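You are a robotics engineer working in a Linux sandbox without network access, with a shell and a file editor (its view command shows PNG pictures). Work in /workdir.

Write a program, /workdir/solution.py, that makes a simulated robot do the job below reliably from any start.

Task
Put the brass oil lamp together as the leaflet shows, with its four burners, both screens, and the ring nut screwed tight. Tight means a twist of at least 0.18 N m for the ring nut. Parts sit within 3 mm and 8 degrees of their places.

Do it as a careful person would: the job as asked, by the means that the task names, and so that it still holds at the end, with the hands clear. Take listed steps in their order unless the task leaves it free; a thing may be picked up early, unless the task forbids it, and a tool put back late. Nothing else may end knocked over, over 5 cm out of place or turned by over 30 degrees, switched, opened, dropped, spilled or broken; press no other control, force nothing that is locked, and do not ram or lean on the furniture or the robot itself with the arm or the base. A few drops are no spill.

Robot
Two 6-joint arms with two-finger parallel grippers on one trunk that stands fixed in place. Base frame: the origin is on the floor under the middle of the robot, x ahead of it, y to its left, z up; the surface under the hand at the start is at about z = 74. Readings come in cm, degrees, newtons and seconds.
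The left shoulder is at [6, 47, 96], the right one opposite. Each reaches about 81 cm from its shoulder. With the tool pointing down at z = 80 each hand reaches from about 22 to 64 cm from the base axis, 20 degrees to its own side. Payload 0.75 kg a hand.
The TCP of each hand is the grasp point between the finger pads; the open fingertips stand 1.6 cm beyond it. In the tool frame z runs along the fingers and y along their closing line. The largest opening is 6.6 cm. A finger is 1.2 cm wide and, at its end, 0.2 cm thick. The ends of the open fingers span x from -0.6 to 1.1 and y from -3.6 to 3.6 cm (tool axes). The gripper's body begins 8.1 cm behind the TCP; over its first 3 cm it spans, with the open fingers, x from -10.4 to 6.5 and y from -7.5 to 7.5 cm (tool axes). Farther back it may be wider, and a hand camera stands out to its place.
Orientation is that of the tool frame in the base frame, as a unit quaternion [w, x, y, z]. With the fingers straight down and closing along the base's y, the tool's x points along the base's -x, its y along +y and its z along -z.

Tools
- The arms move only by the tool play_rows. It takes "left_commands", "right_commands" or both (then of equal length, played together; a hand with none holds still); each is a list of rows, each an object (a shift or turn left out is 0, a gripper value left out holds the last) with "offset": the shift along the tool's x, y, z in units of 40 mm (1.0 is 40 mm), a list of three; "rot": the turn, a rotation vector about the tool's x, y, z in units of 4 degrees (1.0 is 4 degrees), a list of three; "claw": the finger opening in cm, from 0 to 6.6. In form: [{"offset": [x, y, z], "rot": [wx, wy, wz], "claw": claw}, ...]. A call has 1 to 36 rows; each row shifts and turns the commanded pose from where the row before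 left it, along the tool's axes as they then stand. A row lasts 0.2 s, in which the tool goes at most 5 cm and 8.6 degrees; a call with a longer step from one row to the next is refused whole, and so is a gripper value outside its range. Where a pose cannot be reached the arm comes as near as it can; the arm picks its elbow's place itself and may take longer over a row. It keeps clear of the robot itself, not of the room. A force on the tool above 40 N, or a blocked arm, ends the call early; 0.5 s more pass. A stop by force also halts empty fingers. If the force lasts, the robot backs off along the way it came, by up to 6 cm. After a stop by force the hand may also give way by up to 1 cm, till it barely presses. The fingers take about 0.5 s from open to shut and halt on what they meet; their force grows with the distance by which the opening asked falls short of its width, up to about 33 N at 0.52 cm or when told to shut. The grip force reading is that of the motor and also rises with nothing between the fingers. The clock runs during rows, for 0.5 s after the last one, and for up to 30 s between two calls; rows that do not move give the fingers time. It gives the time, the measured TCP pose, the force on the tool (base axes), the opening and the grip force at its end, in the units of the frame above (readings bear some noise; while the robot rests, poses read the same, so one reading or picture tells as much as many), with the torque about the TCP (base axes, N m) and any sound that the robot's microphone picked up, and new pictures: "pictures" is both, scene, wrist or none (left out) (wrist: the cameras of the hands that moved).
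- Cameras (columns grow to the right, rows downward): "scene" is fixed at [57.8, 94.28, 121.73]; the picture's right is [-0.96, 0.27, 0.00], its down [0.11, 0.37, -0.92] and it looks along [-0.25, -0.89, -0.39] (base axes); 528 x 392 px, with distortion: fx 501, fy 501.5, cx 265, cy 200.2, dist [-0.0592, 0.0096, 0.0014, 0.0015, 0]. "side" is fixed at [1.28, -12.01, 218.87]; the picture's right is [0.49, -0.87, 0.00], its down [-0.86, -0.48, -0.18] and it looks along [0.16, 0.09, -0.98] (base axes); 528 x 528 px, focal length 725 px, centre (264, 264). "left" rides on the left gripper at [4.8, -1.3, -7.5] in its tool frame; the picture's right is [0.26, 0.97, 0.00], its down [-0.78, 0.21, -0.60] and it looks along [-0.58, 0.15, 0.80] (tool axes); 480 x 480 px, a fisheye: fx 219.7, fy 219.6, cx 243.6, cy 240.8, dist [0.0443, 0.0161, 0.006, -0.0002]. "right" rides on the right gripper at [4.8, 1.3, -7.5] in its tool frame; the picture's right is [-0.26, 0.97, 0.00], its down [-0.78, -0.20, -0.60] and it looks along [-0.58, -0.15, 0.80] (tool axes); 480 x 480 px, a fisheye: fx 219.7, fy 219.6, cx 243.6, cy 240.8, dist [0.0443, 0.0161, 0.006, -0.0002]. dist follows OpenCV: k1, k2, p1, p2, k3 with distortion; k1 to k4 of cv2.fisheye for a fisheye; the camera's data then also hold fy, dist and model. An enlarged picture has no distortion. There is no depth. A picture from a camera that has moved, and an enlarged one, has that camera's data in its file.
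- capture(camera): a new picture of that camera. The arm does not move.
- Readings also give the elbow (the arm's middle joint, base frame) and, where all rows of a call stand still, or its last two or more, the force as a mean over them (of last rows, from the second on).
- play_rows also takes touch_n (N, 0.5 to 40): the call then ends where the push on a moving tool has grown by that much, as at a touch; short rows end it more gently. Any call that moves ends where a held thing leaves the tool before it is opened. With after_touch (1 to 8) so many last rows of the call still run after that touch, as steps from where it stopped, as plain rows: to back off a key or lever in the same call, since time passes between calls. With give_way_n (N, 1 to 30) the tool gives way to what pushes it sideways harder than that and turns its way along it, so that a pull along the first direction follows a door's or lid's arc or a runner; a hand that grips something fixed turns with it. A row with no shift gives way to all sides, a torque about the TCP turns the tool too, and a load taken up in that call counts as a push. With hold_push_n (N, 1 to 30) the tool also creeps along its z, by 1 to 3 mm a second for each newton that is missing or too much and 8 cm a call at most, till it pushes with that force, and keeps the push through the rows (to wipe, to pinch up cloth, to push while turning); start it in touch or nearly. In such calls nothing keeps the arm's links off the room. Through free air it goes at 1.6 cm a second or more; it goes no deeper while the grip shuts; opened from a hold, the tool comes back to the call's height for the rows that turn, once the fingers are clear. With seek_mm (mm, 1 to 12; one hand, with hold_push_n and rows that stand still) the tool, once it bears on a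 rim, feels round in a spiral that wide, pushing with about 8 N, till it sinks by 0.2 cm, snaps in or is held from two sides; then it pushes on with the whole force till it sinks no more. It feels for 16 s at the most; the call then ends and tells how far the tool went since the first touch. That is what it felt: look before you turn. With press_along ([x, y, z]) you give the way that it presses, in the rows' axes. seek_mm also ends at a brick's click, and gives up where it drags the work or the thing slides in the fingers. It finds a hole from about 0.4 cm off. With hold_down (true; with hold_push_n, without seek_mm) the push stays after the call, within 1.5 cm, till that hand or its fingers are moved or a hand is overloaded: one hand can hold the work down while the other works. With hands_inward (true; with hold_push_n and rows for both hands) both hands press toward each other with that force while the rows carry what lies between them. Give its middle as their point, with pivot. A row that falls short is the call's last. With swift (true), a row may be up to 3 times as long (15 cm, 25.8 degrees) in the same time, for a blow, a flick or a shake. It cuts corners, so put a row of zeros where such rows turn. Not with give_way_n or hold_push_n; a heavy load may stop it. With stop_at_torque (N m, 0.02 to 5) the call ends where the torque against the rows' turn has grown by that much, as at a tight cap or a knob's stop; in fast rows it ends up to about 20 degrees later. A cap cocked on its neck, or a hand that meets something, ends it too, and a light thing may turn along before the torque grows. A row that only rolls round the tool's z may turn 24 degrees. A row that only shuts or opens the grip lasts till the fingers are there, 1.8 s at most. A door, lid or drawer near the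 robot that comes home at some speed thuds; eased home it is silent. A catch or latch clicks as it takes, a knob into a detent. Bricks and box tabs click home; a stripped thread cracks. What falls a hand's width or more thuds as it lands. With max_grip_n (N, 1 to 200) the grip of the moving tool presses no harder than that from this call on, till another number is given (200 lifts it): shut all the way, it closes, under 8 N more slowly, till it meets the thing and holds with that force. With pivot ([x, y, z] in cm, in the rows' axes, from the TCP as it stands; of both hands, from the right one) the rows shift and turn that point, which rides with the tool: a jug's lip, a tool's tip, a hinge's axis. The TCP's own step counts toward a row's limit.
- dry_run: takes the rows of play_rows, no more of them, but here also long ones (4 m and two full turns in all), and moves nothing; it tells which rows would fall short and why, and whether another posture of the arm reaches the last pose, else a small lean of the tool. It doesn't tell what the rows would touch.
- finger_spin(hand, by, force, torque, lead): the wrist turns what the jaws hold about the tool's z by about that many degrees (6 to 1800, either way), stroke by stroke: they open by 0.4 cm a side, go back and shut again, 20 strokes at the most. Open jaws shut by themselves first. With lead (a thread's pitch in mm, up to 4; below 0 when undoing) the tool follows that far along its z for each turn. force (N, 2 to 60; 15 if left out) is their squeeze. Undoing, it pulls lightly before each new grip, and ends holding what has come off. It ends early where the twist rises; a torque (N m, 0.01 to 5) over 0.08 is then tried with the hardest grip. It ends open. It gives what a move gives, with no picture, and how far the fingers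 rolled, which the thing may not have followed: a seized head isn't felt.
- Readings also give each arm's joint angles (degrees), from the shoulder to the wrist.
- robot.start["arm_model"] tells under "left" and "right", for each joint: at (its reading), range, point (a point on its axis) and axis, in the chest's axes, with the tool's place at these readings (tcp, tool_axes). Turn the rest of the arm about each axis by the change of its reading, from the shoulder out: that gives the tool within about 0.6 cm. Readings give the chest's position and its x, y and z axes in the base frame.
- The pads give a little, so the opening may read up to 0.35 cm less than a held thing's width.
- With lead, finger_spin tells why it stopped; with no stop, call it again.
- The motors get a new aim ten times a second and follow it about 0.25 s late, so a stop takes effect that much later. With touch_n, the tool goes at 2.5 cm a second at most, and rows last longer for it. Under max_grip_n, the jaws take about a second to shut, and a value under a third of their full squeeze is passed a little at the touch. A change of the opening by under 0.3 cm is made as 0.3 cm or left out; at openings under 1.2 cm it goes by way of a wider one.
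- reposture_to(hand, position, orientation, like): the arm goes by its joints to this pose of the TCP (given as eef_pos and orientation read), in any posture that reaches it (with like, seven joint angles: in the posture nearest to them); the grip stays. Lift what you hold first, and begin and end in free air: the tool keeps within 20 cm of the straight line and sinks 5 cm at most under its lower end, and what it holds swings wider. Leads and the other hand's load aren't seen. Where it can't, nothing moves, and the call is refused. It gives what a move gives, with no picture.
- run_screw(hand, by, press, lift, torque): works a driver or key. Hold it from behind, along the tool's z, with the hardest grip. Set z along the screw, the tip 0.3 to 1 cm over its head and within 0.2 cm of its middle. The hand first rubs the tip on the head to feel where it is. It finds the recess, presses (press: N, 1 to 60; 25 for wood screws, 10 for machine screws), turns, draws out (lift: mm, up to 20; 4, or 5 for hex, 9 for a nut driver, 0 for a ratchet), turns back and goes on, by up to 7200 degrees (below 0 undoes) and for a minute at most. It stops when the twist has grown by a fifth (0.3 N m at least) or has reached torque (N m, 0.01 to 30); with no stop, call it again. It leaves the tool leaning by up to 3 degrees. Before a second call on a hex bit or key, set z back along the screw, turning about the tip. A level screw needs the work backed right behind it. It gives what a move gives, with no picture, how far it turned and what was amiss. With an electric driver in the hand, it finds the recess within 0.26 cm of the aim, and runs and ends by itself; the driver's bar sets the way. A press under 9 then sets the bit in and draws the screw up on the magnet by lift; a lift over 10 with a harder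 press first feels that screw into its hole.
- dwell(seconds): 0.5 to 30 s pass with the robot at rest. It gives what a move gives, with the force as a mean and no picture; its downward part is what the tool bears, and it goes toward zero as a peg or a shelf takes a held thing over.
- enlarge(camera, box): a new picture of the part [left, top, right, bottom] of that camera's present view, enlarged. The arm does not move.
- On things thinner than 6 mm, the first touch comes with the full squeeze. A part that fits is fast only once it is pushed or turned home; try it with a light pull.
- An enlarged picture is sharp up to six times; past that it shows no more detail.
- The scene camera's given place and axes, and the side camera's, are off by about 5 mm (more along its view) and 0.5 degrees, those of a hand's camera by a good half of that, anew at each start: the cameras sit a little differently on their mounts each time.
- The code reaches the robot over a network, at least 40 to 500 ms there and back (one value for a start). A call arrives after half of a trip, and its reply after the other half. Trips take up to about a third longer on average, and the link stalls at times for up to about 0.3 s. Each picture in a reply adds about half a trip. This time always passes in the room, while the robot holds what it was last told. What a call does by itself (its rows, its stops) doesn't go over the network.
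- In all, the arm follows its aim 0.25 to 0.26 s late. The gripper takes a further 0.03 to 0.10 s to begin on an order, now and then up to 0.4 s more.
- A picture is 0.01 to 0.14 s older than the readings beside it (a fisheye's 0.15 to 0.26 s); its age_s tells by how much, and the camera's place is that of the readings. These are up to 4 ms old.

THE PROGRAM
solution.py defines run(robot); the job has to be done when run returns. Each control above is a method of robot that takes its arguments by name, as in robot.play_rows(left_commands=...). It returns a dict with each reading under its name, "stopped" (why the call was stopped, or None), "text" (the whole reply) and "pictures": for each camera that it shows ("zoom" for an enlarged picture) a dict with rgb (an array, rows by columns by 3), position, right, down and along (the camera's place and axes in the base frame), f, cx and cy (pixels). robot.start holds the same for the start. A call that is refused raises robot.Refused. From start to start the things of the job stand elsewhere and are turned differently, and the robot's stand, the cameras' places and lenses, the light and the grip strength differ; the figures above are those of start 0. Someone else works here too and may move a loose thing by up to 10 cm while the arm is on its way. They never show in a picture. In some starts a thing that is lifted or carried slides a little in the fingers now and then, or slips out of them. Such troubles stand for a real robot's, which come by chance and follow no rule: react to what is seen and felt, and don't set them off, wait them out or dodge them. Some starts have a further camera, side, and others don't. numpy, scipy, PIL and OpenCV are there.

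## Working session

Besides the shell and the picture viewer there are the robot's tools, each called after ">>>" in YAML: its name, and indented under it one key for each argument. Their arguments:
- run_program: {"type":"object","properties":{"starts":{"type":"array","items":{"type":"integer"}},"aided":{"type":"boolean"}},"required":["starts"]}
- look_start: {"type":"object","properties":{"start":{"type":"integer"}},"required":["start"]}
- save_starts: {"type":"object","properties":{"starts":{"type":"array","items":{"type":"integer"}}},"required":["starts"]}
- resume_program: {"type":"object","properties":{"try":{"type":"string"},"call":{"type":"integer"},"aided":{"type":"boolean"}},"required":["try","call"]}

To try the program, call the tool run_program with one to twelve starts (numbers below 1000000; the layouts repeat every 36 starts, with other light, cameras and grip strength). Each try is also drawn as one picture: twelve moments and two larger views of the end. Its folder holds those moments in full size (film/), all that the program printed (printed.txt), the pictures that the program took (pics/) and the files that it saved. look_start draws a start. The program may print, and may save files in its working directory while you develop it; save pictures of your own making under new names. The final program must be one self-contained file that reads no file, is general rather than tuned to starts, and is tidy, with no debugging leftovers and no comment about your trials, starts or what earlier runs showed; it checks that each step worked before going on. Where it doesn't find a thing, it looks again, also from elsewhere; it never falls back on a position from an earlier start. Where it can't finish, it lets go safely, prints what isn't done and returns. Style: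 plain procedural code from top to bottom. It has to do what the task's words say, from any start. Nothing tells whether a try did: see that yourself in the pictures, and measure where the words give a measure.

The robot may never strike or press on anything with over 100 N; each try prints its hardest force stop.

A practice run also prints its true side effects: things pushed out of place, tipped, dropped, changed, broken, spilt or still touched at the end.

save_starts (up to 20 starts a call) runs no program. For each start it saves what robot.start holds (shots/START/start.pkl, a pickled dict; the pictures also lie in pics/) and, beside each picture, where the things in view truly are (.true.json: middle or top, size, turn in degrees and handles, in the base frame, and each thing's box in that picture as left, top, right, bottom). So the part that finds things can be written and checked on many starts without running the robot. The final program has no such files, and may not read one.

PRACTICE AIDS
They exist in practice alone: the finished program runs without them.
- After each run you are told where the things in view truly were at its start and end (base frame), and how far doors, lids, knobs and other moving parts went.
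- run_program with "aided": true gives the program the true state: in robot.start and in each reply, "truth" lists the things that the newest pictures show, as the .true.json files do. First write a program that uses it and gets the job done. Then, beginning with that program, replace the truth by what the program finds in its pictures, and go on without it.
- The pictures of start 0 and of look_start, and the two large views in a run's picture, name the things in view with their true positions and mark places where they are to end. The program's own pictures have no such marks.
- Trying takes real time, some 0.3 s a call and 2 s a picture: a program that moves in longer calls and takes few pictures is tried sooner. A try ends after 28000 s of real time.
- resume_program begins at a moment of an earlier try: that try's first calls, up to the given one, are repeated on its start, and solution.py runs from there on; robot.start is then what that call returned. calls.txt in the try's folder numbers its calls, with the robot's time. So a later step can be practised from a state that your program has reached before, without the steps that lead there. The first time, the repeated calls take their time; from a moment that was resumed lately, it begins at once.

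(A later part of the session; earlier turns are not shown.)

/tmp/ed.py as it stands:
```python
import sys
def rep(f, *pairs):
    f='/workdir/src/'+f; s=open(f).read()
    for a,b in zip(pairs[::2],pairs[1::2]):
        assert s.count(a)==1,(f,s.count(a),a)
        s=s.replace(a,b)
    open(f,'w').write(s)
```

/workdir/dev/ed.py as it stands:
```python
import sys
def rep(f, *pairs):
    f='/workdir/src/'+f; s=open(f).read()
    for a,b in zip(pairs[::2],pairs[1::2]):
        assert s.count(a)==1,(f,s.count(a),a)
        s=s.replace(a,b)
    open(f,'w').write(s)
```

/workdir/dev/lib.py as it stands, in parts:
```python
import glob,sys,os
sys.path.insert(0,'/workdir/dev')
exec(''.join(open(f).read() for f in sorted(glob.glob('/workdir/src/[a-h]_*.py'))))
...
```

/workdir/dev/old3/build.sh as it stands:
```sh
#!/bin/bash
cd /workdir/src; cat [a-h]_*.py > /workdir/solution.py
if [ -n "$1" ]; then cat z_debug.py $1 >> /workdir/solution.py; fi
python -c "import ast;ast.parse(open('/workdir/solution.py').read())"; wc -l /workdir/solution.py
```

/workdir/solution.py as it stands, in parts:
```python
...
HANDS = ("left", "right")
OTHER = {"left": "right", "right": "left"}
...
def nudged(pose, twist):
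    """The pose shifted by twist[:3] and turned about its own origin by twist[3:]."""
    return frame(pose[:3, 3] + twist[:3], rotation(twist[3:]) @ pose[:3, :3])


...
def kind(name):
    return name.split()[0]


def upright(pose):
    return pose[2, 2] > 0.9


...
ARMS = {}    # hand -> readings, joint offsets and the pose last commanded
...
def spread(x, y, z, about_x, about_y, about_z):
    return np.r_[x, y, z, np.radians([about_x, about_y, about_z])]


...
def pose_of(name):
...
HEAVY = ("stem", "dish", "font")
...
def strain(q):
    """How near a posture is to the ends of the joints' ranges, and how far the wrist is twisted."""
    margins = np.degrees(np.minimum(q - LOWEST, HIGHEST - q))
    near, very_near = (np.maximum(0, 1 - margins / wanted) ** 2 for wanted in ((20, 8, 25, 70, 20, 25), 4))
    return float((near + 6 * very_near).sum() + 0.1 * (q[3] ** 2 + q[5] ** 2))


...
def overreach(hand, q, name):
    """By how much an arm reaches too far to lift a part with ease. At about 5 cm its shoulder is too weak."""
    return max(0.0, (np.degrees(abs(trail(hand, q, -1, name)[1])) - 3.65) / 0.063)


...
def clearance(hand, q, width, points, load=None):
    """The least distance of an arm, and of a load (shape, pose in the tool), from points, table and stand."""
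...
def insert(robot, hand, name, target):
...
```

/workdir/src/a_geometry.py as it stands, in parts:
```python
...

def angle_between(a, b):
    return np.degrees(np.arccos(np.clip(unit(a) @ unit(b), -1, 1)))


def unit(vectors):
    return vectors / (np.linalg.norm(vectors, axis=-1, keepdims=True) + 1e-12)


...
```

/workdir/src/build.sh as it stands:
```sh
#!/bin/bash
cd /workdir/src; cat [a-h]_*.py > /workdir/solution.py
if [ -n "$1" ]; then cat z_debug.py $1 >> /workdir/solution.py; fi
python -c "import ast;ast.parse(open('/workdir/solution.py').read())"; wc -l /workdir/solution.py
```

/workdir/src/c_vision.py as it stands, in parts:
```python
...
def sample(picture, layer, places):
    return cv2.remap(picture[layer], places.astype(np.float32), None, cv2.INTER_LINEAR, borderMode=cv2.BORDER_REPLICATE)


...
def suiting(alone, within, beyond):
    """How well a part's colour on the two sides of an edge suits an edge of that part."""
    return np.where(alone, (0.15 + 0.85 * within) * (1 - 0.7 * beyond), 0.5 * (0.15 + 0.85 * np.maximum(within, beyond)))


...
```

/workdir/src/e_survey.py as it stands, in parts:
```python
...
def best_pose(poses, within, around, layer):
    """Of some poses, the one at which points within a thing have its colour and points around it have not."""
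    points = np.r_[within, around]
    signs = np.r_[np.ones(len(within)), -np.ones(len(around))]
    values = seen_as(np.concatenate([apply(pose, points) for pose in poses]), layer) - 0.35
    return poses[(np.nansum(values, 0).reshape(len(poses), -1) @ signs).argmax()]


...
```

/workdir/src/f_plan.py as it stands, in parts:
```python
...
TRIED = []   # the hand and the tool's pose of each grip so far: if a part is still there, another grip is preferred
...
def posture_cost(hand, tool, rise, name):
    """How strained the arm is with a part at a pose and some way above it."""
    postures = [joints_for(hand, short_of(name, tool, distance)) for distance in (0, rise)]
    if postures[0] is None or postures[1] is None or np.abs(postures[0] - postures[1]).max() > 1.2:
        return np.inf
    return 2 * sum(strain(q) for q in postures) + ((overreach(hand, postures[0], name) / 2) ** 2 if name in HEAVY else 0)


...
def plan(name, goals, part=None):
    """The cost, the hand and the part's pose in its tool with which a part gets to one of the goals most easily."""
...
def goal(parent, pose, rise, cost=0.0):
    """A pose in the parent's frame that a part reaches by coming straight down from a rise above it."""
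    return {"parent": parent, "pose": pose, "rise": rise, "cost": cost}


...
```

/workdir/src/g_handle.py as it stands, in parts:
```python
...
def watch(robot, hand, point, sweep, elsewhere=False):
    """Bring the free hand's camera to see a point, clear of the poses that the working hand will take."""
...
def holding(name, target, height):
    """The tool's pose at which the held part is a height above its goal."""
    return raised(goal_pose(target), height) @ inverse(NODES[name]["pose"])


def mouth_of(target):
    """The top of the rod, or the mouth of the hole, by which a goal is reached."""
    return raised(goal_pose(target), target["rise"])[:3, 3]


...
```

```bash
cd /workdir/src; cat g_handle.py
```

```text
# ---------------------------------------------------------------- taking and putting

def lose(name):
    on_table(name, pose_of(name), 3)
    LOST.add(name)


def find_again(robot, hand, name):
    """Look for a part that is not where it was: from here, and then from elsewhere."""
    lose(name)
    scan(robot, hand)
    search(robot)


def still_there(robot, hand, name):
    """Look at a loose part, and for it if it has been moved. True if it is about where it was."""
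    expected = pose_of(name)
    on_table(name, expected, 0.7)
    if not look(robot, hand, name, 3.2):
        find_again(robot, hand, name)
        return False
    return length(difference(pose_of(name), expected) * (1, 1, 1, 5, 5, 5)) < 1.5


def take_over(hand, name, grip):
    """Believe a part to ride with the hand that has shut on it, which has drawn it to the middle between the pads."""
    part, tool, spot = pose_of(name), pose_of(hand), apply(inverse(grip), PAD)
    part = frame(part[:3, 3] - tool[:3, 1] * apply(inverse(tool) @ part, spot)[1], part[:3, :3])
    put(name, hand, part, spread(0.15, 0.04, 0.15, 0.8, 3, 3 if kind(name) in SYMMETRY else 0.8))


def grasp(robot, name, goals):
    """Shut a hand on a part with a grip that suits one of the goals. Gives the hand, or None if the part has moved."""
    def aim(distance):
        return short_of(name, pose_of(name) @ inverse(grip), distance)

    _, hand, grip = plan(name, goals)
    if hand is None:
        raise Trouble("no hand can take the " + name)
    TRIED.append((hand, aim(0)))
    park(robot, OTHER[hand])
    travel(robot, hand, reach(hand, aim(7)), opening(name, pose_of(name), grip))
    take_command(robot, hand)
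    if not still_there(robot, hand, name):
        return None
    must(slide(robot, hand, aim(4.5)))
    for distance in (2.5, 1.0):
        must(slide(robot, hand, aim(distance)))
        expected = aim(0)
        if look(robot, hand, name, leeway=(3,)) is False or length(difference(aim(0), expected)[:3]) > 0.7:
            raise Trouble("the %s is not between the fingers" % name)
    must(slide(robot, hand, aim(0.4)))
    for _ in range(4):
        must(slide(robot, hand, aim(0.05)))
        off = np.abs(apply(inverse(aim(0)) @ pose_of(hand), PAD) - PAD) / (1, 2, 1)
        if off.max() < 0.22:
            break
    if off.max() > 0.6:
        raise Trouble("the hand doesn't get down to the " + name)
    jaws(robot, hand, 0)
    if not gripping(hand, girth(name, grip)):
        raise Trouble("the grip on the %s is amiss" % name)
    take_over(hand, name, grip)
    return hand


def gripping(hand, width=None):
    """Whether the shut fingers have that width or, if none is given, hold anything but the lamp's rod."""
    if width is not None:
        return ARMS[hand]["width"] > 0.06 and abs(ARMS[hand]["width"] + 0.1 - width) < 0.4
    spot = apply(inverse(pose_of("foot")) @ pose_of(hand), PAD)
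    return ARMS[hand]["width"] > (1.1 if length(spot[:2]) < 2 and spot[2] < ROD_TOP + 2 else 0.06)


def lift(robot, hand, name):
    """Raise a held part off what it stands on. Off the rod it goes bit by bit, lest the fingers slip onto the rod."""
    place, start = apply(inverse(pose_of("foot")), pose_of(name)[:3, 3]), ARMS[hand]["joints"]
    if name not in SEATS or length(place[:2]) > 1 or place[2] > ROD_TOP + 0.5:
        must(follow(robot, hand, [lifted(hand, start, height) for height in np.linspace(0, 4, 12)], 4))
        return
    for height in np.arange(1.5, ROD_TOP + 2.5 - place[2], 1.5):
        reply = follow(robot, hand, [lifted(hand, start, height)], 4, free=False)
        if not gripping(hand):
            let_go(robot, hand, name, goal(None, goal_pose(on_rod(name, 0)), 0))
            raise Trouble("the %s has slipped back down the rod" % name)
        must(reply)


def try_turns(robot, hand, name, middle, rotate):
    """Turn a part about a middle to where it fits a picture best. A plain fit only mends a few degrees."""
    picture, turns, scores = close_picture(robot, hand, cloud_of(name), 2.0), np.arange(-42, 43, 7), []
    if picture is None:
        return
    poses = [NODES[name]["pose"] @ frame(middle, rotate(np.radians(turn))) @ inverse(frame(middle)) for turn in turns]
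    for pose in poses:
        NODES[name]["pose"] = pose
        result = fit(picture, name)
        scores.append(result["edges"] + result["filled"] - 0.02 * result["surprise"] if sound(result) else 0)
    NODES[name]["pose"] = poses[np.argmax(np.array(scores) - 0.001 * np.abs(turns))]


def check_grip(robot, hand, name):
    """Measure how a part sits in the fingers. If that can't be made out, the width has to show that it is there."""
    loosen(name, SLIDE)
    if name == "nut":   # the fingers may have pushed it round its ring
        loosen(name, spread(0.2, 0.2, 0.2, 2.5, 2.5, 2.5))
        try_turns(robot, hand, name, (0, 0, GRIPS[name][0]), rot_y)
    if gripping(hand) and (look(robot, hand, name, leeway=(1.5,)) or look(robot, hand, name, leeway=(5, 10))):
        return
    if not gripping(hand, girth(name, NODES[name]["pose"])):
        raise Trouble("the %s has slipped" % name)
    loosen(name, 5 * SLIDE)


def viewpoints(hand, point, sweep, elsewhere):
    """Postures from which the free hand's camera sees a point from the side, the best first."""
    worker, mount = OTHER[hand], NODES["camera " + hand]["pose"]
    sight, present = (heading(point - pose_of("camera " + eye)[:3, 3]) for eye in (worker, hand))
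    body = mesh(*fingers(ARMS[worker]["width"], FINGER), *[block(*box) for box in HAND_BOXES])
    points = np.concatenate([obstacles(hand)] + [apply(tool, body["cloud"]) for tool in sweep])
    hiding = [(SHAPES[kind(name)], pose_of(name)) for name in things()] + [(body, sweep[0])]
    marks = point + np.array([(0, 0, z) for z in (0.1, 0.5, 1.0)])
    ranked, found = [], []
    for azimuth in YAWS:
        cost = 5 * np.cos(np.radians(azimuth - sight)) ** 2 + 8 * elsewhere * np.cos(np.radians(azimuth - present)) ** 2
        for dip in (10, 25, 40):
            for distance in (19, 24, 30):
                axes, ray = pointing(azimuth, 65 - dip), pointing(azimuth, 90 - dip)[:, 2]
                q = joints_for(hand, frame(point - ray * distance - axes @ mount[:3, 3], axes))
                if q is not None:
                    ranked.append((cost + 2 * strain(q) + distance / 10 + ((dip - 22) / 30) ** 2
                                   + 0.3 * np.abs(q - ARMS[hand]["joints"]).max(), q))
    for cost, q in sorted(ranked, key=lambda entry: entry[0]) + [(np.inf, None)]:
        while found and found[0][0] <= cost:
            yield found.pop(0)[1]
        gap = 0 if q is None else clearance(hand, q, OPEN, points)
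        if gap > 1:
            view = inverse(tool_at(hand, q) @ mount)
            hidden = np.any([covered(shape, view @ pose, apply(view, marks), 1.7) for shape, pose in hiding], 0).mean()
            found = sorted(found + [(cost + 6 * hidden + (4 - min(4, gap)) ** 2, q)], key=lambda entry: entry[0])


def watch(robot, hand, point, sweep, elsewhere=False):
    """Bring the free hand's camera to see a point, clear of the poses that the working hand will take."""
    for q, _ in zip(viewpoints(hand, point, sweep, elsewhere), range(15)):
        path = route(hand, q)
        if path is not None:
            must(follow(robot, hand, path, 16, OPEN))
            return


def top_part():
    return max(filter(on_lamp, SEATS), key=SEATS.get, default="foot")


def check_lamp(robot, hand):
    """See that the lamp still stands where it stood."""
    expected = pose_of("foot")[:3, 3]
    marks = dict.fromkeys([name for name in ("font", top_part()) if on_lamp(name)] + ["foot"])
    for leeway in ((), (3, 10)):
        if any(any([look(robot, eye, name, leeway=leeway) for name in marks]) for eye in (hand, OTHER[hand])):
            break
    else:
        if not on_lamp("stem"):
            find_again(robot, hand, "foot")
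    if length(pose_of("foot")[:3, 3] - expected) > 2:
        DONE.discard("foot")
        raise Trouble("the lamp has been moved")


def compare(robot, hand, name, parent, point):
    """With both cameras, measure round a point a held part and what it is to go onto. Gives the doubt that is left."""
    loosen(name, SLIDE)
    cloud = cloud_of(name)
    near = cloud[np.linalg.norm(cloud - apply(pose_of(name), (0, 0, 1)), axis=1) < 4]
    pictures = [close_picture(robot, eye, np.r_[points, [point, point - (0, 0, 2)]], 1.0)
                for eye, points in ((OTHER[hand], cloud if name == "dish" else near), (hand, near))]
    part_seen = [observe(picture, name, leeway=(2,)) for picture in pictures]
    if not any(part_seen):
        check_grip(robot, hand, name)
        return np.inf
    if parent == "foot" and on_lamp("stem"):
        for picture in pictures:
            observe(picture, top_part())
    if not any([observe(picture, parent, leeway=(1.5,)) for picture in pictures]):
        return np.inf
    return largest_doubt((sensitivity(name, point) - sensitivity(parent, point))[:2])


def holding(name, target, height):
    """The tool's pose at which the held part is a height above its goal."""
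    return raised(goal_pose(target), height) @ inverse(NODES[name]["pose"])


def mouth_of(target):
    """The top of the rod, or the mouth of the hole, by which a goal is reached."""
    return raised(goal_pose(target), target["rise"])[:3, 3]


def off_goal(name, target):
    return difference(pose_of(name), goal_pose(target))


def carry(robot, hand, name, goals):
    """Bring the held part over the easiest of its goals. Gives that goal."""
    for hover in (3, 1.5):
        target = best_goal(name, hand, NODES[name]["pose"], goals, {}, hover)[1]
        if target is not None:
            travel(robot, hand, reach(hand, holding(name, target, target["rise"] + hover)))
            return target
    raise Trouble("the %s can't be put down as it is held" % name)


def line_up(robot, hand, name, target):
    """Come down in steps till the part hangs just over its rod or hole. Errors are mended on the way down only."""
    parent, rise, limit = target["parent"], target["rise"], 0.06 if kind(name) == "screen" else 0.1
    if parent != "foot":
        loosen(parent, spread(0, 0, 0, 0, 0, 2))
    clear = False
    for attempt in range(7):
        if not clear:
            if attempt:
                must(slide(robot, hand, holding(name, target, rise + 1.5)))
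                compare(robot, hand, name, parent, mouth_of(target))
            watch(robot, OTHER[hand], mouth_of(target), [holding(name, target, rise * k) for k in (1, 0.5, 0)], attempt > 0)
            check_lamp(robot, OTHER[hand])
            compare(robot, hand, name, parent, mouth_of(target))
        for height in (1.4, 0.75, 0.35):
            must(slide(robot, hand, holding(name, target, rise + height)))
            clear = compare(robot, hand, name, parent, mouth_of(target)) < 0.11 + 0.01 * attempt
        off = off_goal(name, target)
        if clear and length(off[:2]) < limit + 0.006 * attempt ** 2 and length(off[3:5]) < 0.04 + 0.003 * attempt:
            return
    raise Trouble("the %s can't be lined up" % name)


def lower(robot, hand, name, target):
    """Lower a part that is lined up, looking on the way. False if it sticks; one that slips out goes on by itself."""
    rise = target["rise"]
    first = max(0.0, rise - 1.5)
    for height in [rise - 0.6, *np.linspace(first, 0, int(first / 5) + 1 + (first > 0))]:
        reply = slide(robot, hand, holding(name, target, height), 3, free=False)
        if not gripping(hand):
            return True
        must(reply)
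        compare(robot, hand, name, target["parent"], pose_of(name)[:3, 3])
        off = off_goal(name, target)
        slack = 0.9 if height else min(0.45, 0.35 * rise)
        if length(off[:2]) > 0.5 or off[2] > height + slack or np.degrees(length(off[3:5])) > 7:
            return False
    return True


def set_down(robot, hand, name, target):
    for height in (2, 0.8, 0):
        must(slide(robot, hand, holding(name, target, height), 3, free=height > 0))
    let_go(robot, hand, name, target)
    look(robot, hand, name)


def insert(robot, hand, name, target):
    for _ in range(7):
        try:
            line_up(robot, hand, name, target)
        except Trouble:
            if gripping(hand):
                raise
            let_go(robot, hand, name, target)   # it has slipped out, and may have dropped into its place
            return confirm(robot, name, target, False)
        seated = lower(robot, hand, name, target)
        loosen("foot", spread(0.15, 0.15, 0, 0, 0, 0))   # the lamp may have been drawn aside a little
        if seated:
            let_go(robot, hand, name, target)
            return confirm(robot, name, target, kind(name) not in ("burner", "screen", "nut"))
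        lift(robot, hand, name)
    raise Trouble("the %s doesn't go into its place" % name)


def back_off(robot, hand):
    """Draw the open fingers back or, if there is more room that way, up."""
    tool, start, points = pose_of(hand), ARMS[hand]["joints"], obstacles(hand)
    points = points[np.linalg.norm(points - tool[:3, 3], axis=1) > 4]
    ends = [q for q in (joints_for(hand, tool @ frame((0, 0, -4))), lifted(hand, start, 4)) if q is not None]
    gaps = [min(1.2, *(clearance(hand, q, ARMS[hand]["width"], points) for q in (end, (start + end) / 2))) for end in ends]
    follow(robot, hand, [ends[np.argmax(gaps)]], 5)
    if ARMS[hand]["adrift"]:
        take_command(robot, hand)


def let_go(robot, hand, name, target):
    jaws(robot, hand, min(OPEN, girth(name, NODES[name]["pose"]) + 1))
    pose = goal_pose(target)
    pose = pose @ turned(heading((inverse(pose) @ pose_of(name))[:3, 0]))
    if target["parent"] is None:
        on_table(name, pose, 0.4)
    else:
        put(name, target["parent"], pose, spread(0.05, 0.05, 0.15, 1.5, 1.5, 3 if kind(name) in SYMMETRY else 0.1))
    back_off(robot, hand)


def seen_on_lamp(robot, name):
    """Look at a part on the lamp from where the hands are, and then from elsewhere."""
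    if any([look(robot, eye, name, leeway=(2,)) for eye in HANDS if showing(eye, name) > 0.3]):
        return True
    loosen(name, spread(0.1, 0.1, 0.3, 4, 4, 0))
    for eye in HANDS:
        park(robot, OTHER[eye])
        watch(robot, eye, apply(pose_of(name), SHAPES[kind(name)]["middle"]), [pose_of(OTHER[eye])])
        if look(robot, eye, name, leeway=(2,)):
            return True
    return False


def confirm(robot, name, target, threaded):
    """See that a part sits in its place, else it counts as loose again. One threaded on the rod can't have left it."""
    if not seen_on_lamp(robot, name):
        if not threaded:
            lose(name)
            raise Trouble("the %s is not in its place" % name)
        return
    off = off_goal(name, target)
    if length(off[:3]) > 0.3 or np.degrees(length(off[3:6 if name == "bracket" else 5])) > 5.5:
        on_table(name, pose_of(name), 0.2)
        raise Trouble("the %s doesn't sit right" % name)


def move(robot, name, goals):
    """Take a part and put it at one of the goals, unless it turns out to have been moved."""
    hand = grasp(robot, name, goals)
    if hand is not None:
        lift(robot, hand, name)
        check_grip(robot, hand, name)
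        target = carry(robot, hand, name, goals)
        check_grip(robot, hand, name)
        (insert if target["parent"] else set_down)(robot, hand, name, target)
        if "askew" in target:
            on_table(name, pose_of(name), 0.2)


def slide_foot(robot, site):
    """The foot is more than a hand may lift, so it is drawn over the table by its rod."""
    target = goal(None, frame(site, pose_of("foot")[:3, :3]), 0)
    hand = grasp(robot, "foot", [target])
    if hand is not None:
        tool = frame(pose_of(hand)[:3, 3] + (site - pose_of("foot")[:3, 3]) * (1, 1, 0), pose_of(hand)[:3, :3])
        must(slide(robot, hand, tool, 3, free=False))
        let_go(robot, hand, "foot", goal(None, frame((*pose_of("foot")[:2, 3], TABLE)), 0))
        still_there(robot, hand, "foot")


# ---------------------------------------------------------------- setting the bracket straight

def bracket_askew(robot):
    """Measure by how many degrees the bracket is turned from its place between the spouts."""
    for name in ("font", "bracket"):
        loosen(name, spread(0, 0, 0, 0, 0, 3))
        if not seen_on_lamp(robot, name):
            eye = max(HANDS, key=lambda hand: showing(hand, name))
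            try_turns(robot, eye, name, (0, 0, 0), rot_z)
            look(robot, eye, name)
    return heading((inverse(pose_of("font")) @ pose_of("bracket"))[:3, 0]) % 90 - 45


def draw_bracket(robot, degrees):
    """Turn the bracket a little, by shutting the fingers round the place where one of its ends is to be."""
    def aim(end, axes):
        return frame(apply(pose_of("bracket") @ turned(degrees + end), (SLOT_RADIUS, 0, 0.8)) - axes @ PAD, axes)

    along, points, best = heading(pose_of("bracket")[:3, 0]) + degrees, obstacles(without=["bracket"]), (np.inf,) * 4
    for hand, end, side, tilt in product(HANDS, (0, 180), (0, 180), range(-40, 41, 10)):
        axes = pointing(along + side, tilt)
        cost = posture_cost(hand, aim(end, axes), 4, None) + (tilt / 30) ** 2
        if cost < best[0]:
            best = min(best, (cost + crowding(hand, aim(end, axes), OPEN, points), hand, end, axes), key=lambda e: e[0])
    cost, hand, end, axes = best
    if cost == np.inf:
        return
    park(robot, OTHER[hand])
    travel(robot, hand, reach(hand, raised(aim(end, axes), 4)), OPEN)
    for height in (2, 0.7, 0):
        look(robot, hand, "bracket", leeway=(2,))
        must(slide(robot, hand, raised(aim(end, axes), height)))
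    for width in (0, OPEN):
        jaws(robot, hand, width)
    NODES["bracket"]["pose"] = NODES["bracket"]["pose"] @ turned(degrees)
    back_off(robot, hand)


def straighten(robot):
    """The bracket turns at a touch, so see that it is still in its place before the nut clamps it."""
    askew = bracket_askew(robot)
    for _ in range(5):
        if abs(askew) > 3:
            draw_bracket(robot, -np.clip(askew, -12, 12))
            askew = bracket_askew(robot)
    if abs(askew) > 7:
        raise Trouble("the bracket stays askew")


# ---------------------------------------------------------------- screwing the nut down

RING_TOP = 6.1   # the height on the nut at which the TCP is held to pinch the top of the ring by its faces
TIGHT = 0.38     # N m as read at the wrist, whose friction adds about 0.05


def roll(robot, hand, degrees, sink=0.0, pace=8.0, **options):
    """Turn the last joint alone, by a pace in degrees a row."""
    start, count = ARMS[hand]["command"], int(abs(degrees) / pace) + 1
    return send(robot, hand, [start @ frame((0, 0, sink * share), rot_z(np.radians(degrees * share)))
                              for share in np.arange(1, count + 1) / count], **options)


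def on_ring(hand):
    """The pose in which a hand pinches the ring from straight above, its wrist with room to turn on."""
    nut = NODES["nut"]["pose"]
    for turn in (0, 180):
        tool = pose_of("foot") @ frame((0, 0, nut[2, 3] + RING_TOP), pointing(heading(nut[:3, 0]) + turn, 0))
        q = joints_for(hand, tool)
        if q is not None and -136 < np.degrees(q[5]) < 46:
            return tool
    raise Trouble("the nut is beyond the %s arm" % hand)


def measure_nut(robot):
    loosen("foot", spread(0.08, 0.08, 0, 0, 0, 0))
    for eye in HANDS:
        observe(close_picture(robot, eye, cloud_of("nut"), 1.0), "nut")


def stroke(robot, hand):
    """Pinch the ring, turn it by about half a turn and let go. True if it has come tight."""
    jaws(robot, hand, 0)
    if not 0.35 < ARMS[hand]["width"] < 1.2:
        raise Trouble("the grip on the nut's ring is amiss")
    start, twist = np.degrees(ARMS[hand]["joints"][5]), 0.0
    if roll(robot, hand, 90 - start, 0.1, stop_at_torque=0.2)["stopped"]:
        for _ in range(12):
            twist = roll(robot, hand, 4, pace=2.1)[hand + "_torque"][2]
            if twist > TIGHT:
                break
    turn = np.degrees(ARMS[hand]["joints"][5]) - start
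    jaws(robot, hand, 5.8)
    NODES["nut"]["pose"] = raised(NODES["nut"]["pose"], -PITCH * turn / 360) @ turned(-turn)
    loosen("nut", spread(0, 0, 0.04, 0, 0, 6))
    return twist > TIGHT


def screw(robot):
    hand = nearest_hand(pose_of("foot")[:3, 3])
    if not seen_on_lamp(robot, "nut"):
        lose("nut")
        raise Trouble("the nut is not on the rod")
    park(robot, OTHER[hand])
    travel(robot, hand, reach(hand, raised(on_ring(hand), 3)), 5.8)
    watch(robot, OTHER[hand], apply(pose_of("nut"), (0, 0, 1)), [on_ring(hand) @ turned(a) for a in range(0, 360, 45)])
    for _ in range(22):
        measure_nut(robot)
        off = difference(pose_of(hand), on_ring(hand))
        if length(off[:2]) > 0.2 or abs(off[2]) > 0.5 or abs(off[5]) > 0.1:
            for height in (0.6, 0):
                must(slide(robot, hand, raised(on_ring(hand), height)))
        if stroke(robot, hand):
            break
        if ARMS[hand]["adrift"]:
            take_command(robot, hand)
        must(roll(robot, hand, -180, -0.04))
    else:
        raise Trouble("the nut doesn't come tight")
    measure_nut(robot)
    back_off(robot, hand)
    if NODES["nut"]["pose"][2, 3] > NUT_HOME + 0.3:
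        raise Trouble("the nut jams above its seat")
```

```bash
cd /workdir/src; ./build.sh; cd ..; grep -n -i -E "truth|open\(|pickle|debug|log\(|imwrite|aided|start ?[0-9]|trial" solution.py | grep -v "np.log" ; awk 'length>122{print FILENAME": "FNR": "length}' solution.py; python - <<'E'
import ast,re
s=open('solution.py').read()
t=ast.parse(s)
names=[]
for n in t.body:
    if isinstance(n,(ast.FunctionDef,ast.ClassDef)): names.append(n.name)
    elif isinstance(n,ast.Assign):
        for x in n.targets:
            for y in ast.walk(x):
                if isinstance(y,ast.Name): names.append(y.id)
for n in names:
    c=len(re.findall(r'\b'+n+r'\b',s))
    if c<2: print('unused',n)
import collections
print([k for k,v in collections.Counter(names).items() if v>1])
E
python -m pyflakes solution.py 2>&1 | head; cat src/z_debug.py | head -130; cat src/x_run.py
```

```text
2066 /workdir/solution.py
solution.py: 554: 123
solution.py: 1306: 123
solution.py: 1409: 124
solution.py: 1468: 123
solution.py: 1712: 124
solution.py: 1771: 123
unused angle_between
unused run
[]
python3.13: No module named pyflakes


# ======================================================== development aids (not part of the final program)
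import time as _time, pickle as _pickle, traceback as _tb
np.set_printoptions(precision=2, suppress=True, linewidth=200)
_D = {"n": 0, "log": open("log.txt", "w", buffering=1), "t": 0.0, "truth": {}, "pics": 0, "cpu": _time.process_time(), "fits": []}
def log(*a):
    print("%6.1f" % _D["t"], *a, file=_D["log"])
_note = note
def note(reply):
    _D["t"] = reply["t"]; _D["reply"] = reply
    if reply.get("stopped"): log("STOPPED", reply["stopped"])
    for w in ("thud", "click", "crack", "sound", "heard"):
        for l in reply["text"].split("\n"):
            if w in l.lower(): log("SOUND", l[:200])
    return _note(reply)
_KEY = {"lamp foot": "foot", "baluster stem": "stem", "drip dish": "dish", "oil font": "font", "copper lid": "lid", "screen bracket": "bracket",
        "ball spacer": "spacer", "ring nut": "nut", "wick burner": "burner", "green screen": "screen", "burner holder": "holder", "leaflet": "leaflet"}
def _truth(name, truth):
    c = apply(pose_of(name), SHAPES[kind(name)]["middle"])
    ts = [t for t in truth or [] if _KEY.get(t["name"]) == kind(name)]
    if not ts: return ""
    t = min(ts, key=lambda t: length(np.array(t["centre"]) - c))
    return "true %s yaw %s tilt %s err %s" % (t["centre"], t["yaw"], t["tilt"], c - t["centre"])
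class _Spy:
    def __init__(self, robot): self.r = robot; self.start = robot.start; self.Refused = robot.Refused
    def __getattr__(self, k):
        def call(**kw):
            r = getattr(self.r, k)(**kw); _D["calls"] = _D.get("calls", 0) + 1
            if k in ("capture", "enlarge"):
                _D["pics"] += 1; _D["truth"] = r.get("truth")
                for p in r["pictures"].values(): p["id"] = _D["pics"]; p["truth"] = r.get("truth")
            return r
        return call
_fit = fit
def fit(picture, name):
    r = _fit(picture, name); _D["n"] += 1
    im = picture["rgb"][..., ::-1].copy()
    if r is not None:
        for u in r["places"]: cv2.circle(im, tuple(np.round(u * 16).astype(int).tolist()), 12, (255, 0, 255) if sound(r) else (255, 255, 0), -1, cv2.LINE_AA, 4)
        r["name"] = name; r["truth"] = picture.get("truth")
    txt = "none" if r is None else "e%.2f f%.2f s%.1f n%d%s" % (r["edges"], r["filled"], r["surprise"], len(r["places"]), "" if sound(r) else " BAD")
    cv2.putText(im, txt, (4, 470), 0, .55, (0, 255, 255), 1)
    cv2.imwrite("f%03d_%s.jpg" % (_D["n"], name.replace(" ", "")), im, [1, 88])
    log("  fit f%03d pic %d %s %s: %s" % (_D["n"], picture.get("id", 0), picture["hand"], name, txt))
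    if _D.get("keep") and r is not None and sound(r) and name not in HANDS:
        _D["fits"].append((name, {k: picture[k] for k in ("id", "f", "cx", "cy", "hand")}, inverse(pose_of("camera " + picture["hand"])) @ pose_of(name), r["information"], r["pull"], ARMS[picture["hand"]]["joints"].copy()))
    return r
_believe = believe
def believe(r):
    n = r.get("name", ""); n = n if n in NODES and kind(n) in SHAPES else None
    a = pose_of(n) if n else None
    _believe(r)
    if n: d = difference(pose_of(n), a); log("     -> %s at %s moved %s %s" % (n, pose_of(n)[:3, 3], d[:3], np.degrees(d[3:])), _truth(n, r["truth"]))
def report(truth=None):
    for h in HANDS:
        sd = np.sqrt(np.diag(COVARIANCE))
        log(h, "offsets", np.degrees(ARMS[h]["offsets"]), "sd", np.degrees(sd[NODES["joints " + h]["index"]]), "mount", NODES["camera " + h]["pose"][:3, 3], sd[NODES["camera " + h]["index"]][:3], "lag", np.degrees(ARMS[h]["lag"]).round(2).tolist())
    for n in things():
        M = pose_of(n); log(n, M[:3, 3], "yaw %.1f tilt %.1f" % (np.degrees(np.arctan2(M[1, 0], M[0, 0])), np.degrees(np.arccos(min(1, M[2, 2])))), "LOST" * (n in LOST), _truth(n, truth))
def all_truth(robot):
    return [t for c in ("side", "scene") if c in robot.start["pictures"] for t in robot.capture(camera=c).get("truth") or []]
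def save_state(tag):
    _pickle.dump((NODES, {h: {k: v for k, v in a.items()} for h, a in ARMS.items()}, COVARIANCE, LOST, _D.get("calls", 0), DONE), open("state_%s.pkl" % tag, "wb"))
    log("STATE", tag, "call", _D.get("calls", 0))
def load_state(path):
    n, a, c, l, calls, done = _pickle.load(open(path, "rb")); DONE.update(done)
    NODES.update(n); ARMS.update(a); COVARIANCE[:] = c; LOST.update(l); _D["calls"] = calls
_jaws = jaws
def jaws(robot, hand, width, **k):
    r = _jaws(robot, hand, width, **k); log("  jaws", hand, width, "->", r[hand + "_gripper_width"], r[hand + "_gripper_force"], r[hand + "_wrist_force"]); return r
_follow = follow
def follow(robot, hand, path, speed, claw=None, free=True, **k):
    r = _follow(robot, hand, path, speed, claw, free, **k); T = pose_of(hand); d = difference(T, tool_at(hand, path[-1]))
    log("  move", hand, "call", _D.get("calls", 0), T[:3, 3], "az %.0f tilt %.0f" % (heading(T[:3, 2]), angle_between(T[:3, 2], np.array([0, 0, -1.0]))), "miss", d[:3], "%.1f" % np.degrees(length(d[3:])), "F", r[hand + "_wrist_force"], "w", r[hand + "_gripper_width"]); return r
def _traced(fn):
    def wrapped(*a, **k):
        log(">", fn.__name__, *[x for x in a if isinstance(x, (str, int, float))])
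        try: return fn(*a, **k)
        except Trouble as e: log("<", fn.__name__, "TROUBLE", e); raise
    return wrapped
for _n in ("in_the_way", "scan", "move", "screw", "watch", "insert", "set_down", "let_go", "search", "grasp", "slide_foot", "find_again", "free_hand", "inspect", "confirm", "lose", "take_command", "check_lamp", "lower", "draw_bracket"):
    if _n in globals(): globals()[_n] = _traced(globals()[_n])
_compare = compare
def compare(robot, hand, name, parent, point):
    r = _compare(robot, hand, name, parent, point)
    log("  compare", name, "%.3f" % r); return r
_close_picture = close_picture
def close_picture(robot, hand, points, margin):
    _pickle.dump((NODES, {h: {k: v for k, v in a.items() if k != "lens"} for h, a in ARMS.items()}, COVARIANCE.astype(np.float32), LOST), open("st_%d.pkl" % (_D["pics"] + 1), "wb"))
    return _close_picture(robot, hand, points, margin)
_off_goal = off_goal
def off_goal(name, target):
    o = _off_goal(name, target); log("  off", name, o[:3], np.degrees(o[3:])); return o
_bracket_askew = bracket_askew
def bracket_askew(robot):
    r = _bracket_askew(robot); log("  askew %.1f" % r); return r
_stroke = stroke
def stroke(robot, hand):
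    o = difference(pose_of(hand), on_ring(hand)); r = _stroke(robot, hand)
    log("  stroke: hand off", o[:3], "nut above home %.2f" % (NODES["nut"]["pose"][2, 3] - NUT_HOME), r); return r
_roll = roll
def roll(robot, hand, degrees, *a, **k):
    r = _roll(robot, hand, degrees, *a, **k)
    if degrees > 0: log("  roll %.0f" % degrees, r[hand + "_torque"], r[hand + "_gripper_width"])
    return r
_lamp_site = lamp_site
def lamp_site():
    r = _lamp_site(); log("site", r, "foot", pose_of("foot")[:3, 3]); return r
_work_on = work_on
def work_on(robot, name):
    _D["step"] = _D.get("step", 0) + 1
    if name != "survey": save_state("%02d%s" % (_D["step"], name.replace(" ", "")))
    log("== work_on", name, "cpu %.0f" % (_time.process_time() - _D["cpu"]))
    try: _work_on(robot, name)
    except Trouble as e: log("== TROUBLE", e); raise
    if name == "survey": report(robot.start.get("truth"))
_run = run
def run(robot):
    robot = _Spy(robot)
    try: _run(robot)
    except Exception: print(_tb.format_exc()[-700:]); log(_tb.format_exc())
    report(all_truth(robot))
    print("t", _D["t"], "pics", _D["pics"], "cpu %.0f" % (_time.process_time() - _D["cpu"]))
```

```bash
cd /workdir/src; python - <<'E'
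import sys; sys.path.insert(0,'/workdir/dev')
from ed import rep
rep('a_geometry.py','''def angle_between(a, b):
    return np.degrees(np.arccos(np.clip(unit(a) @ unit(b), -1, 1)))


''','')
rep('z_debug.py','''_note = note
''','''def angle_between(a, b): return np.degrees(np.arccos(np.clip(unit(a) @ unit(b), -1, 1)))
_note = note
''')
E
./build.sh; cd ..; awk 'length>120{print FNR": "$0}' solution.py
```

```text
2062 /workdir/solution.py
524:     return np.where(alone, (0.15 + 0.85 * within) * (1 - 0.7 * beyond), 0.5 * (0.15 + 0.85 * np.maximum(within, beyond)))
550:     scores = suiting(alone, sample(picture, colour, spots - 3.5 * normals), sample(picture, colour, spots + 3.5 * normals))
616:     """Fit a part's or the own fingers' outline to a picture, from what the filter believes. None if too little shows."""
1071:             if patch.sum() < 15 or (wide["table"] + wide["wood"])[ring].mean() < 0.3 or wide["paper"][ring].mean() > 0.4:
1132:     """The table's near edge, the leaflet and the holder are only kept clear of; wide pictures place them well enough."""
1142:         pose = best_pose([nudged(pose, spread(x, 2 * y, 0, 0, 0, 2.5 * a)) for x in steps for y in steps for a in steps],
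1249:     return 2 * sum(strain(q) for q in postures) + ((overreach(hand, postures[0], name) / 2) ** 2 if name in HEAVY else 0)
1302:     ranked = [(cost + posture_cost(hand, tool, 7, name), hand, tool) for cost, tool in grips(name, part) for hand in HANDS]
1308:         cost += sum(2.5 for other, pose in TRIED if other == hand and (np.abs(tool - pose) < (0.4, 0.4, 0.4, 1.6)).all())
1334:     """For planning, let the lamp stand at a site, all but its screens on, the bracket at a yaw. Gives what undoes it."""
1401:     """Where to slide the foot so that both arms reach it, one from straight above, and the parts that are in the way."""
1405:     costs = (np.maximum(0, [(reaches.min(0) - 49.5) / 1.0, (reaches.max(0) - 62) / 3, (31 - places[:, 0]) / 3]) ** 2).sum(0)
1439:     costs = (np.maximum(0, [(5 - room) / 2, (reaches.min(0) - 52) / 4, (36 - reaches.min(0)) / 3, (27 - places[:, 0]) / 3,
1448:         for turn in range(0, 360, 45) if lying else []:   # at worst it is only laid down, best across the arm's direction
1464:     if kind(name) == "screen" and upright(pose_of(name)) or plan(name, goals)[0] < min(goal["cost"] for goal in goals) + 7:
1708:             watch(robot, OTHER[hand], mouth_of(target), [holding(name, target, rise * k) for k in (1, 0.5, 0)], attempt > 0)
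1767:     gaps = [min(1.2, *(clearance(hand, q, ARMS[hand]["width"], points) for q in (end, (start + end) / 2))) for end in ends]
```

```bash
cd /workdir/src; python - <<'E'
import sys; sys.path.insert(0,'/workdir/dev')
from ed import rep
rep('c_vision.py',
'''    return np.where(alone, (0.15 + 0.85 * within) * (1 - 0.7 * beyond), 0.5 * (0.15 + 0.85 * np.maximum(within, beyond)))
''','''    return np.where(alone, (0.15 + 0.85 * within) * (1 - 0.7 * beyond),
                    0.5 * (0.15 + 0.85 * np.maximum(within, beyond)))
''',
'''    scores = suiting(alone, sample(picture, colour, spots - 3.5 * normals), sample(picture, colour, spots + 3.5 * normals))
''','''    scores = suiting(alone, *(sample(picture, colour, spots + side * normals) for side in (-3.5, 3.5)))
''',
'''"""Fit a part's or the own fingers' outline to a picture, from what the filter believes. None if too little shows."""''',
'''"""Fit a part's or the own fingers' outline to a picture, from what is believed. None if too little shows."""''')
rep('e_survey.py',
'''            if patch.sum() < 15 or (wide["table"] + wide["wood"])[ring].mean() < 0.3 or wide["paper"][ring].mean() > 0.4:
''','''            if (patch.sum() < 15 or (wide["table"] + wide["wood"])[ring].mean() < 0.3
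                    or wide["paper"][ring].mean() > 0.4):
''',
'''"""The table's near edge, the leaflet and the holder are only kept clear of; wide pictures place them well enough."""''',
'''"""The table's near edge, the leaflet and the holder are only kept clear of; wide pictures do for that."""''',
'''        pose = best_pose([nudged(pose, spread(x, 2 * y, 0, 0, 0, 2.5 * a)) for x in steps for y in steps for a in steps],
''','''        pose = best_pose([nudged(pose, spread(x, 2 * y, 0, 0, 0, 2.5 * a)) for x, y, a in product(steps, repeat=3)],
''')
rep('f_plan.py',
'''    return 2 * sum(strain(q) for q in postures) + ((overreach(hand, postures[0], name) / 2) ** 2 if name in HEAVY else 0)
''','''    too_far = overreach(hand, postures[0], name) if name in HEAVY else 0
    return 2 * sum(strain(q) for q in postures) + (too_far / 2) ** 2
''',
'''    ranked = [(cost + posture_cost(hand, tool, 7, name), hand, tool) for cost, tool in grips(name, part) for hand in HANDS]
''','''    ranked = [(cost + posture_cost(hand, tool, 7, name), hand, tool)
              for cost, tool in grips(name, part) for hand in HANDS]
''',
'''        cost += sum(2.5 for other, pose in TRIED if other == hand and (np.abs(tool - pose) < (0.4, 0.4, 0.4, 1.6)).all())
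''','''        cost += sum(2.5 for other, pose in TRIED
                    if other == hand and (np.abs(tool - pose) < (0.4, 0.4, 0.4, 1.6)).all())
''',
'''"""For planning, let the lamp stand at a site, all but its screens on, the bracket at a yaw. Gives what undoes it."""''',
'''"""For planning, let the lamp stand at a site, without screens, its bracket at a yaw. Gives what undoes it."""''',
'''"""Where to slide the foot so that both arms reach it, one from straight above, and the parts that are in the way."""''',
'''"""Where to slide the foot so that both arms reach it, one from straight above, and the parts in the way."""''',
'''    costs = (np.maximum(0, [(reaches.min(0) - 49.5) / 1.0, (reaches.max(0) - 62) / 3, (31 - places[:, 0]) / 3]) ** 2).sum(0)
''','''    costs = (np.maximum(0, [reaches.min(0) - 49.5, (reaches.max(0) - 62) / 3, (31 - places[:, 0]) / 3]) ** 2).sum(0)
''',
'''    costs = (np.maximum(0, [(5 - room) / 2, (reaches.min(0) - 52) / 4, (36 - reaches.min(0)) / 3, (27 - places[:, 0]) / 3,
                            (reaches[taker] - 62) / 3, (radius + (9 if onward else 15) - to_lamp) / 1.5]) ** 2).sum(0)
''','''    costs = (np.maximum(0, [(5 - room) / 2, (reaches.min(0) - 52) / 4, (36 - reaches.min(0)) / 3,
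                            (27 - places[:, 0]) / 3, (reaches[taker] - 62) / 3,
                            (radius + (9 if onward else 15) - to_lamp) / 1.5]) ** 2).sum(0)
''',
'''        for turn in range(0, 360, 45) if lying else []:   # at worst it is only laid down, best across the arm's direction
''','''        for turn in range(0, 360, 45) if lying else []:   # at worst it is only laid down, best across the arm
''',
'''    if kind(name) == "screen" and upright(pose_of(name)) or plan(name, goals)[0] < min(goal["cost"] for goal in goals) + 7:
''','''    if (kind(name) == "screen" and upright(pose_of(name))
            or plan(name, goals)[0] < min(goal["cost"] for goal in goals) + 7):
''')
rep('g_handle.py',
'''            watch(robot, OTHER[hand], mouth_of(target), [holding(name, target, rise * k) for k in (1, 0.5, 0)], attempt > 0)
''','''            sweep = [holding(name, target, rise * k) for k in (1, 0.5, 0)]
            watch(robot, OTHER[hand], mouth_of(target), sweep, attempt > 0)
''',
'''    gaps = [min(1.2, *(clearance(hand, q, ARMS[hand]["width"], points) for q in (end, (start + end) / 2))) for end in ends]
''','''    gaps = [min(1.2, *(clearance(hand, q, ARMS[hand]["width"], points) for q in (end, (start + end) / 2)))
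            for end in ends]
''')
E
./build.sh; cd ..; awk 'length>120{print FNR": "$0}' solution.py; md5sum solution.py; cp solution.py dev/final_1.py
```

```text
2071 /workdir/solution.py
d061e9757eb2ef98889bd48dbf6c7bca  solution.py
```

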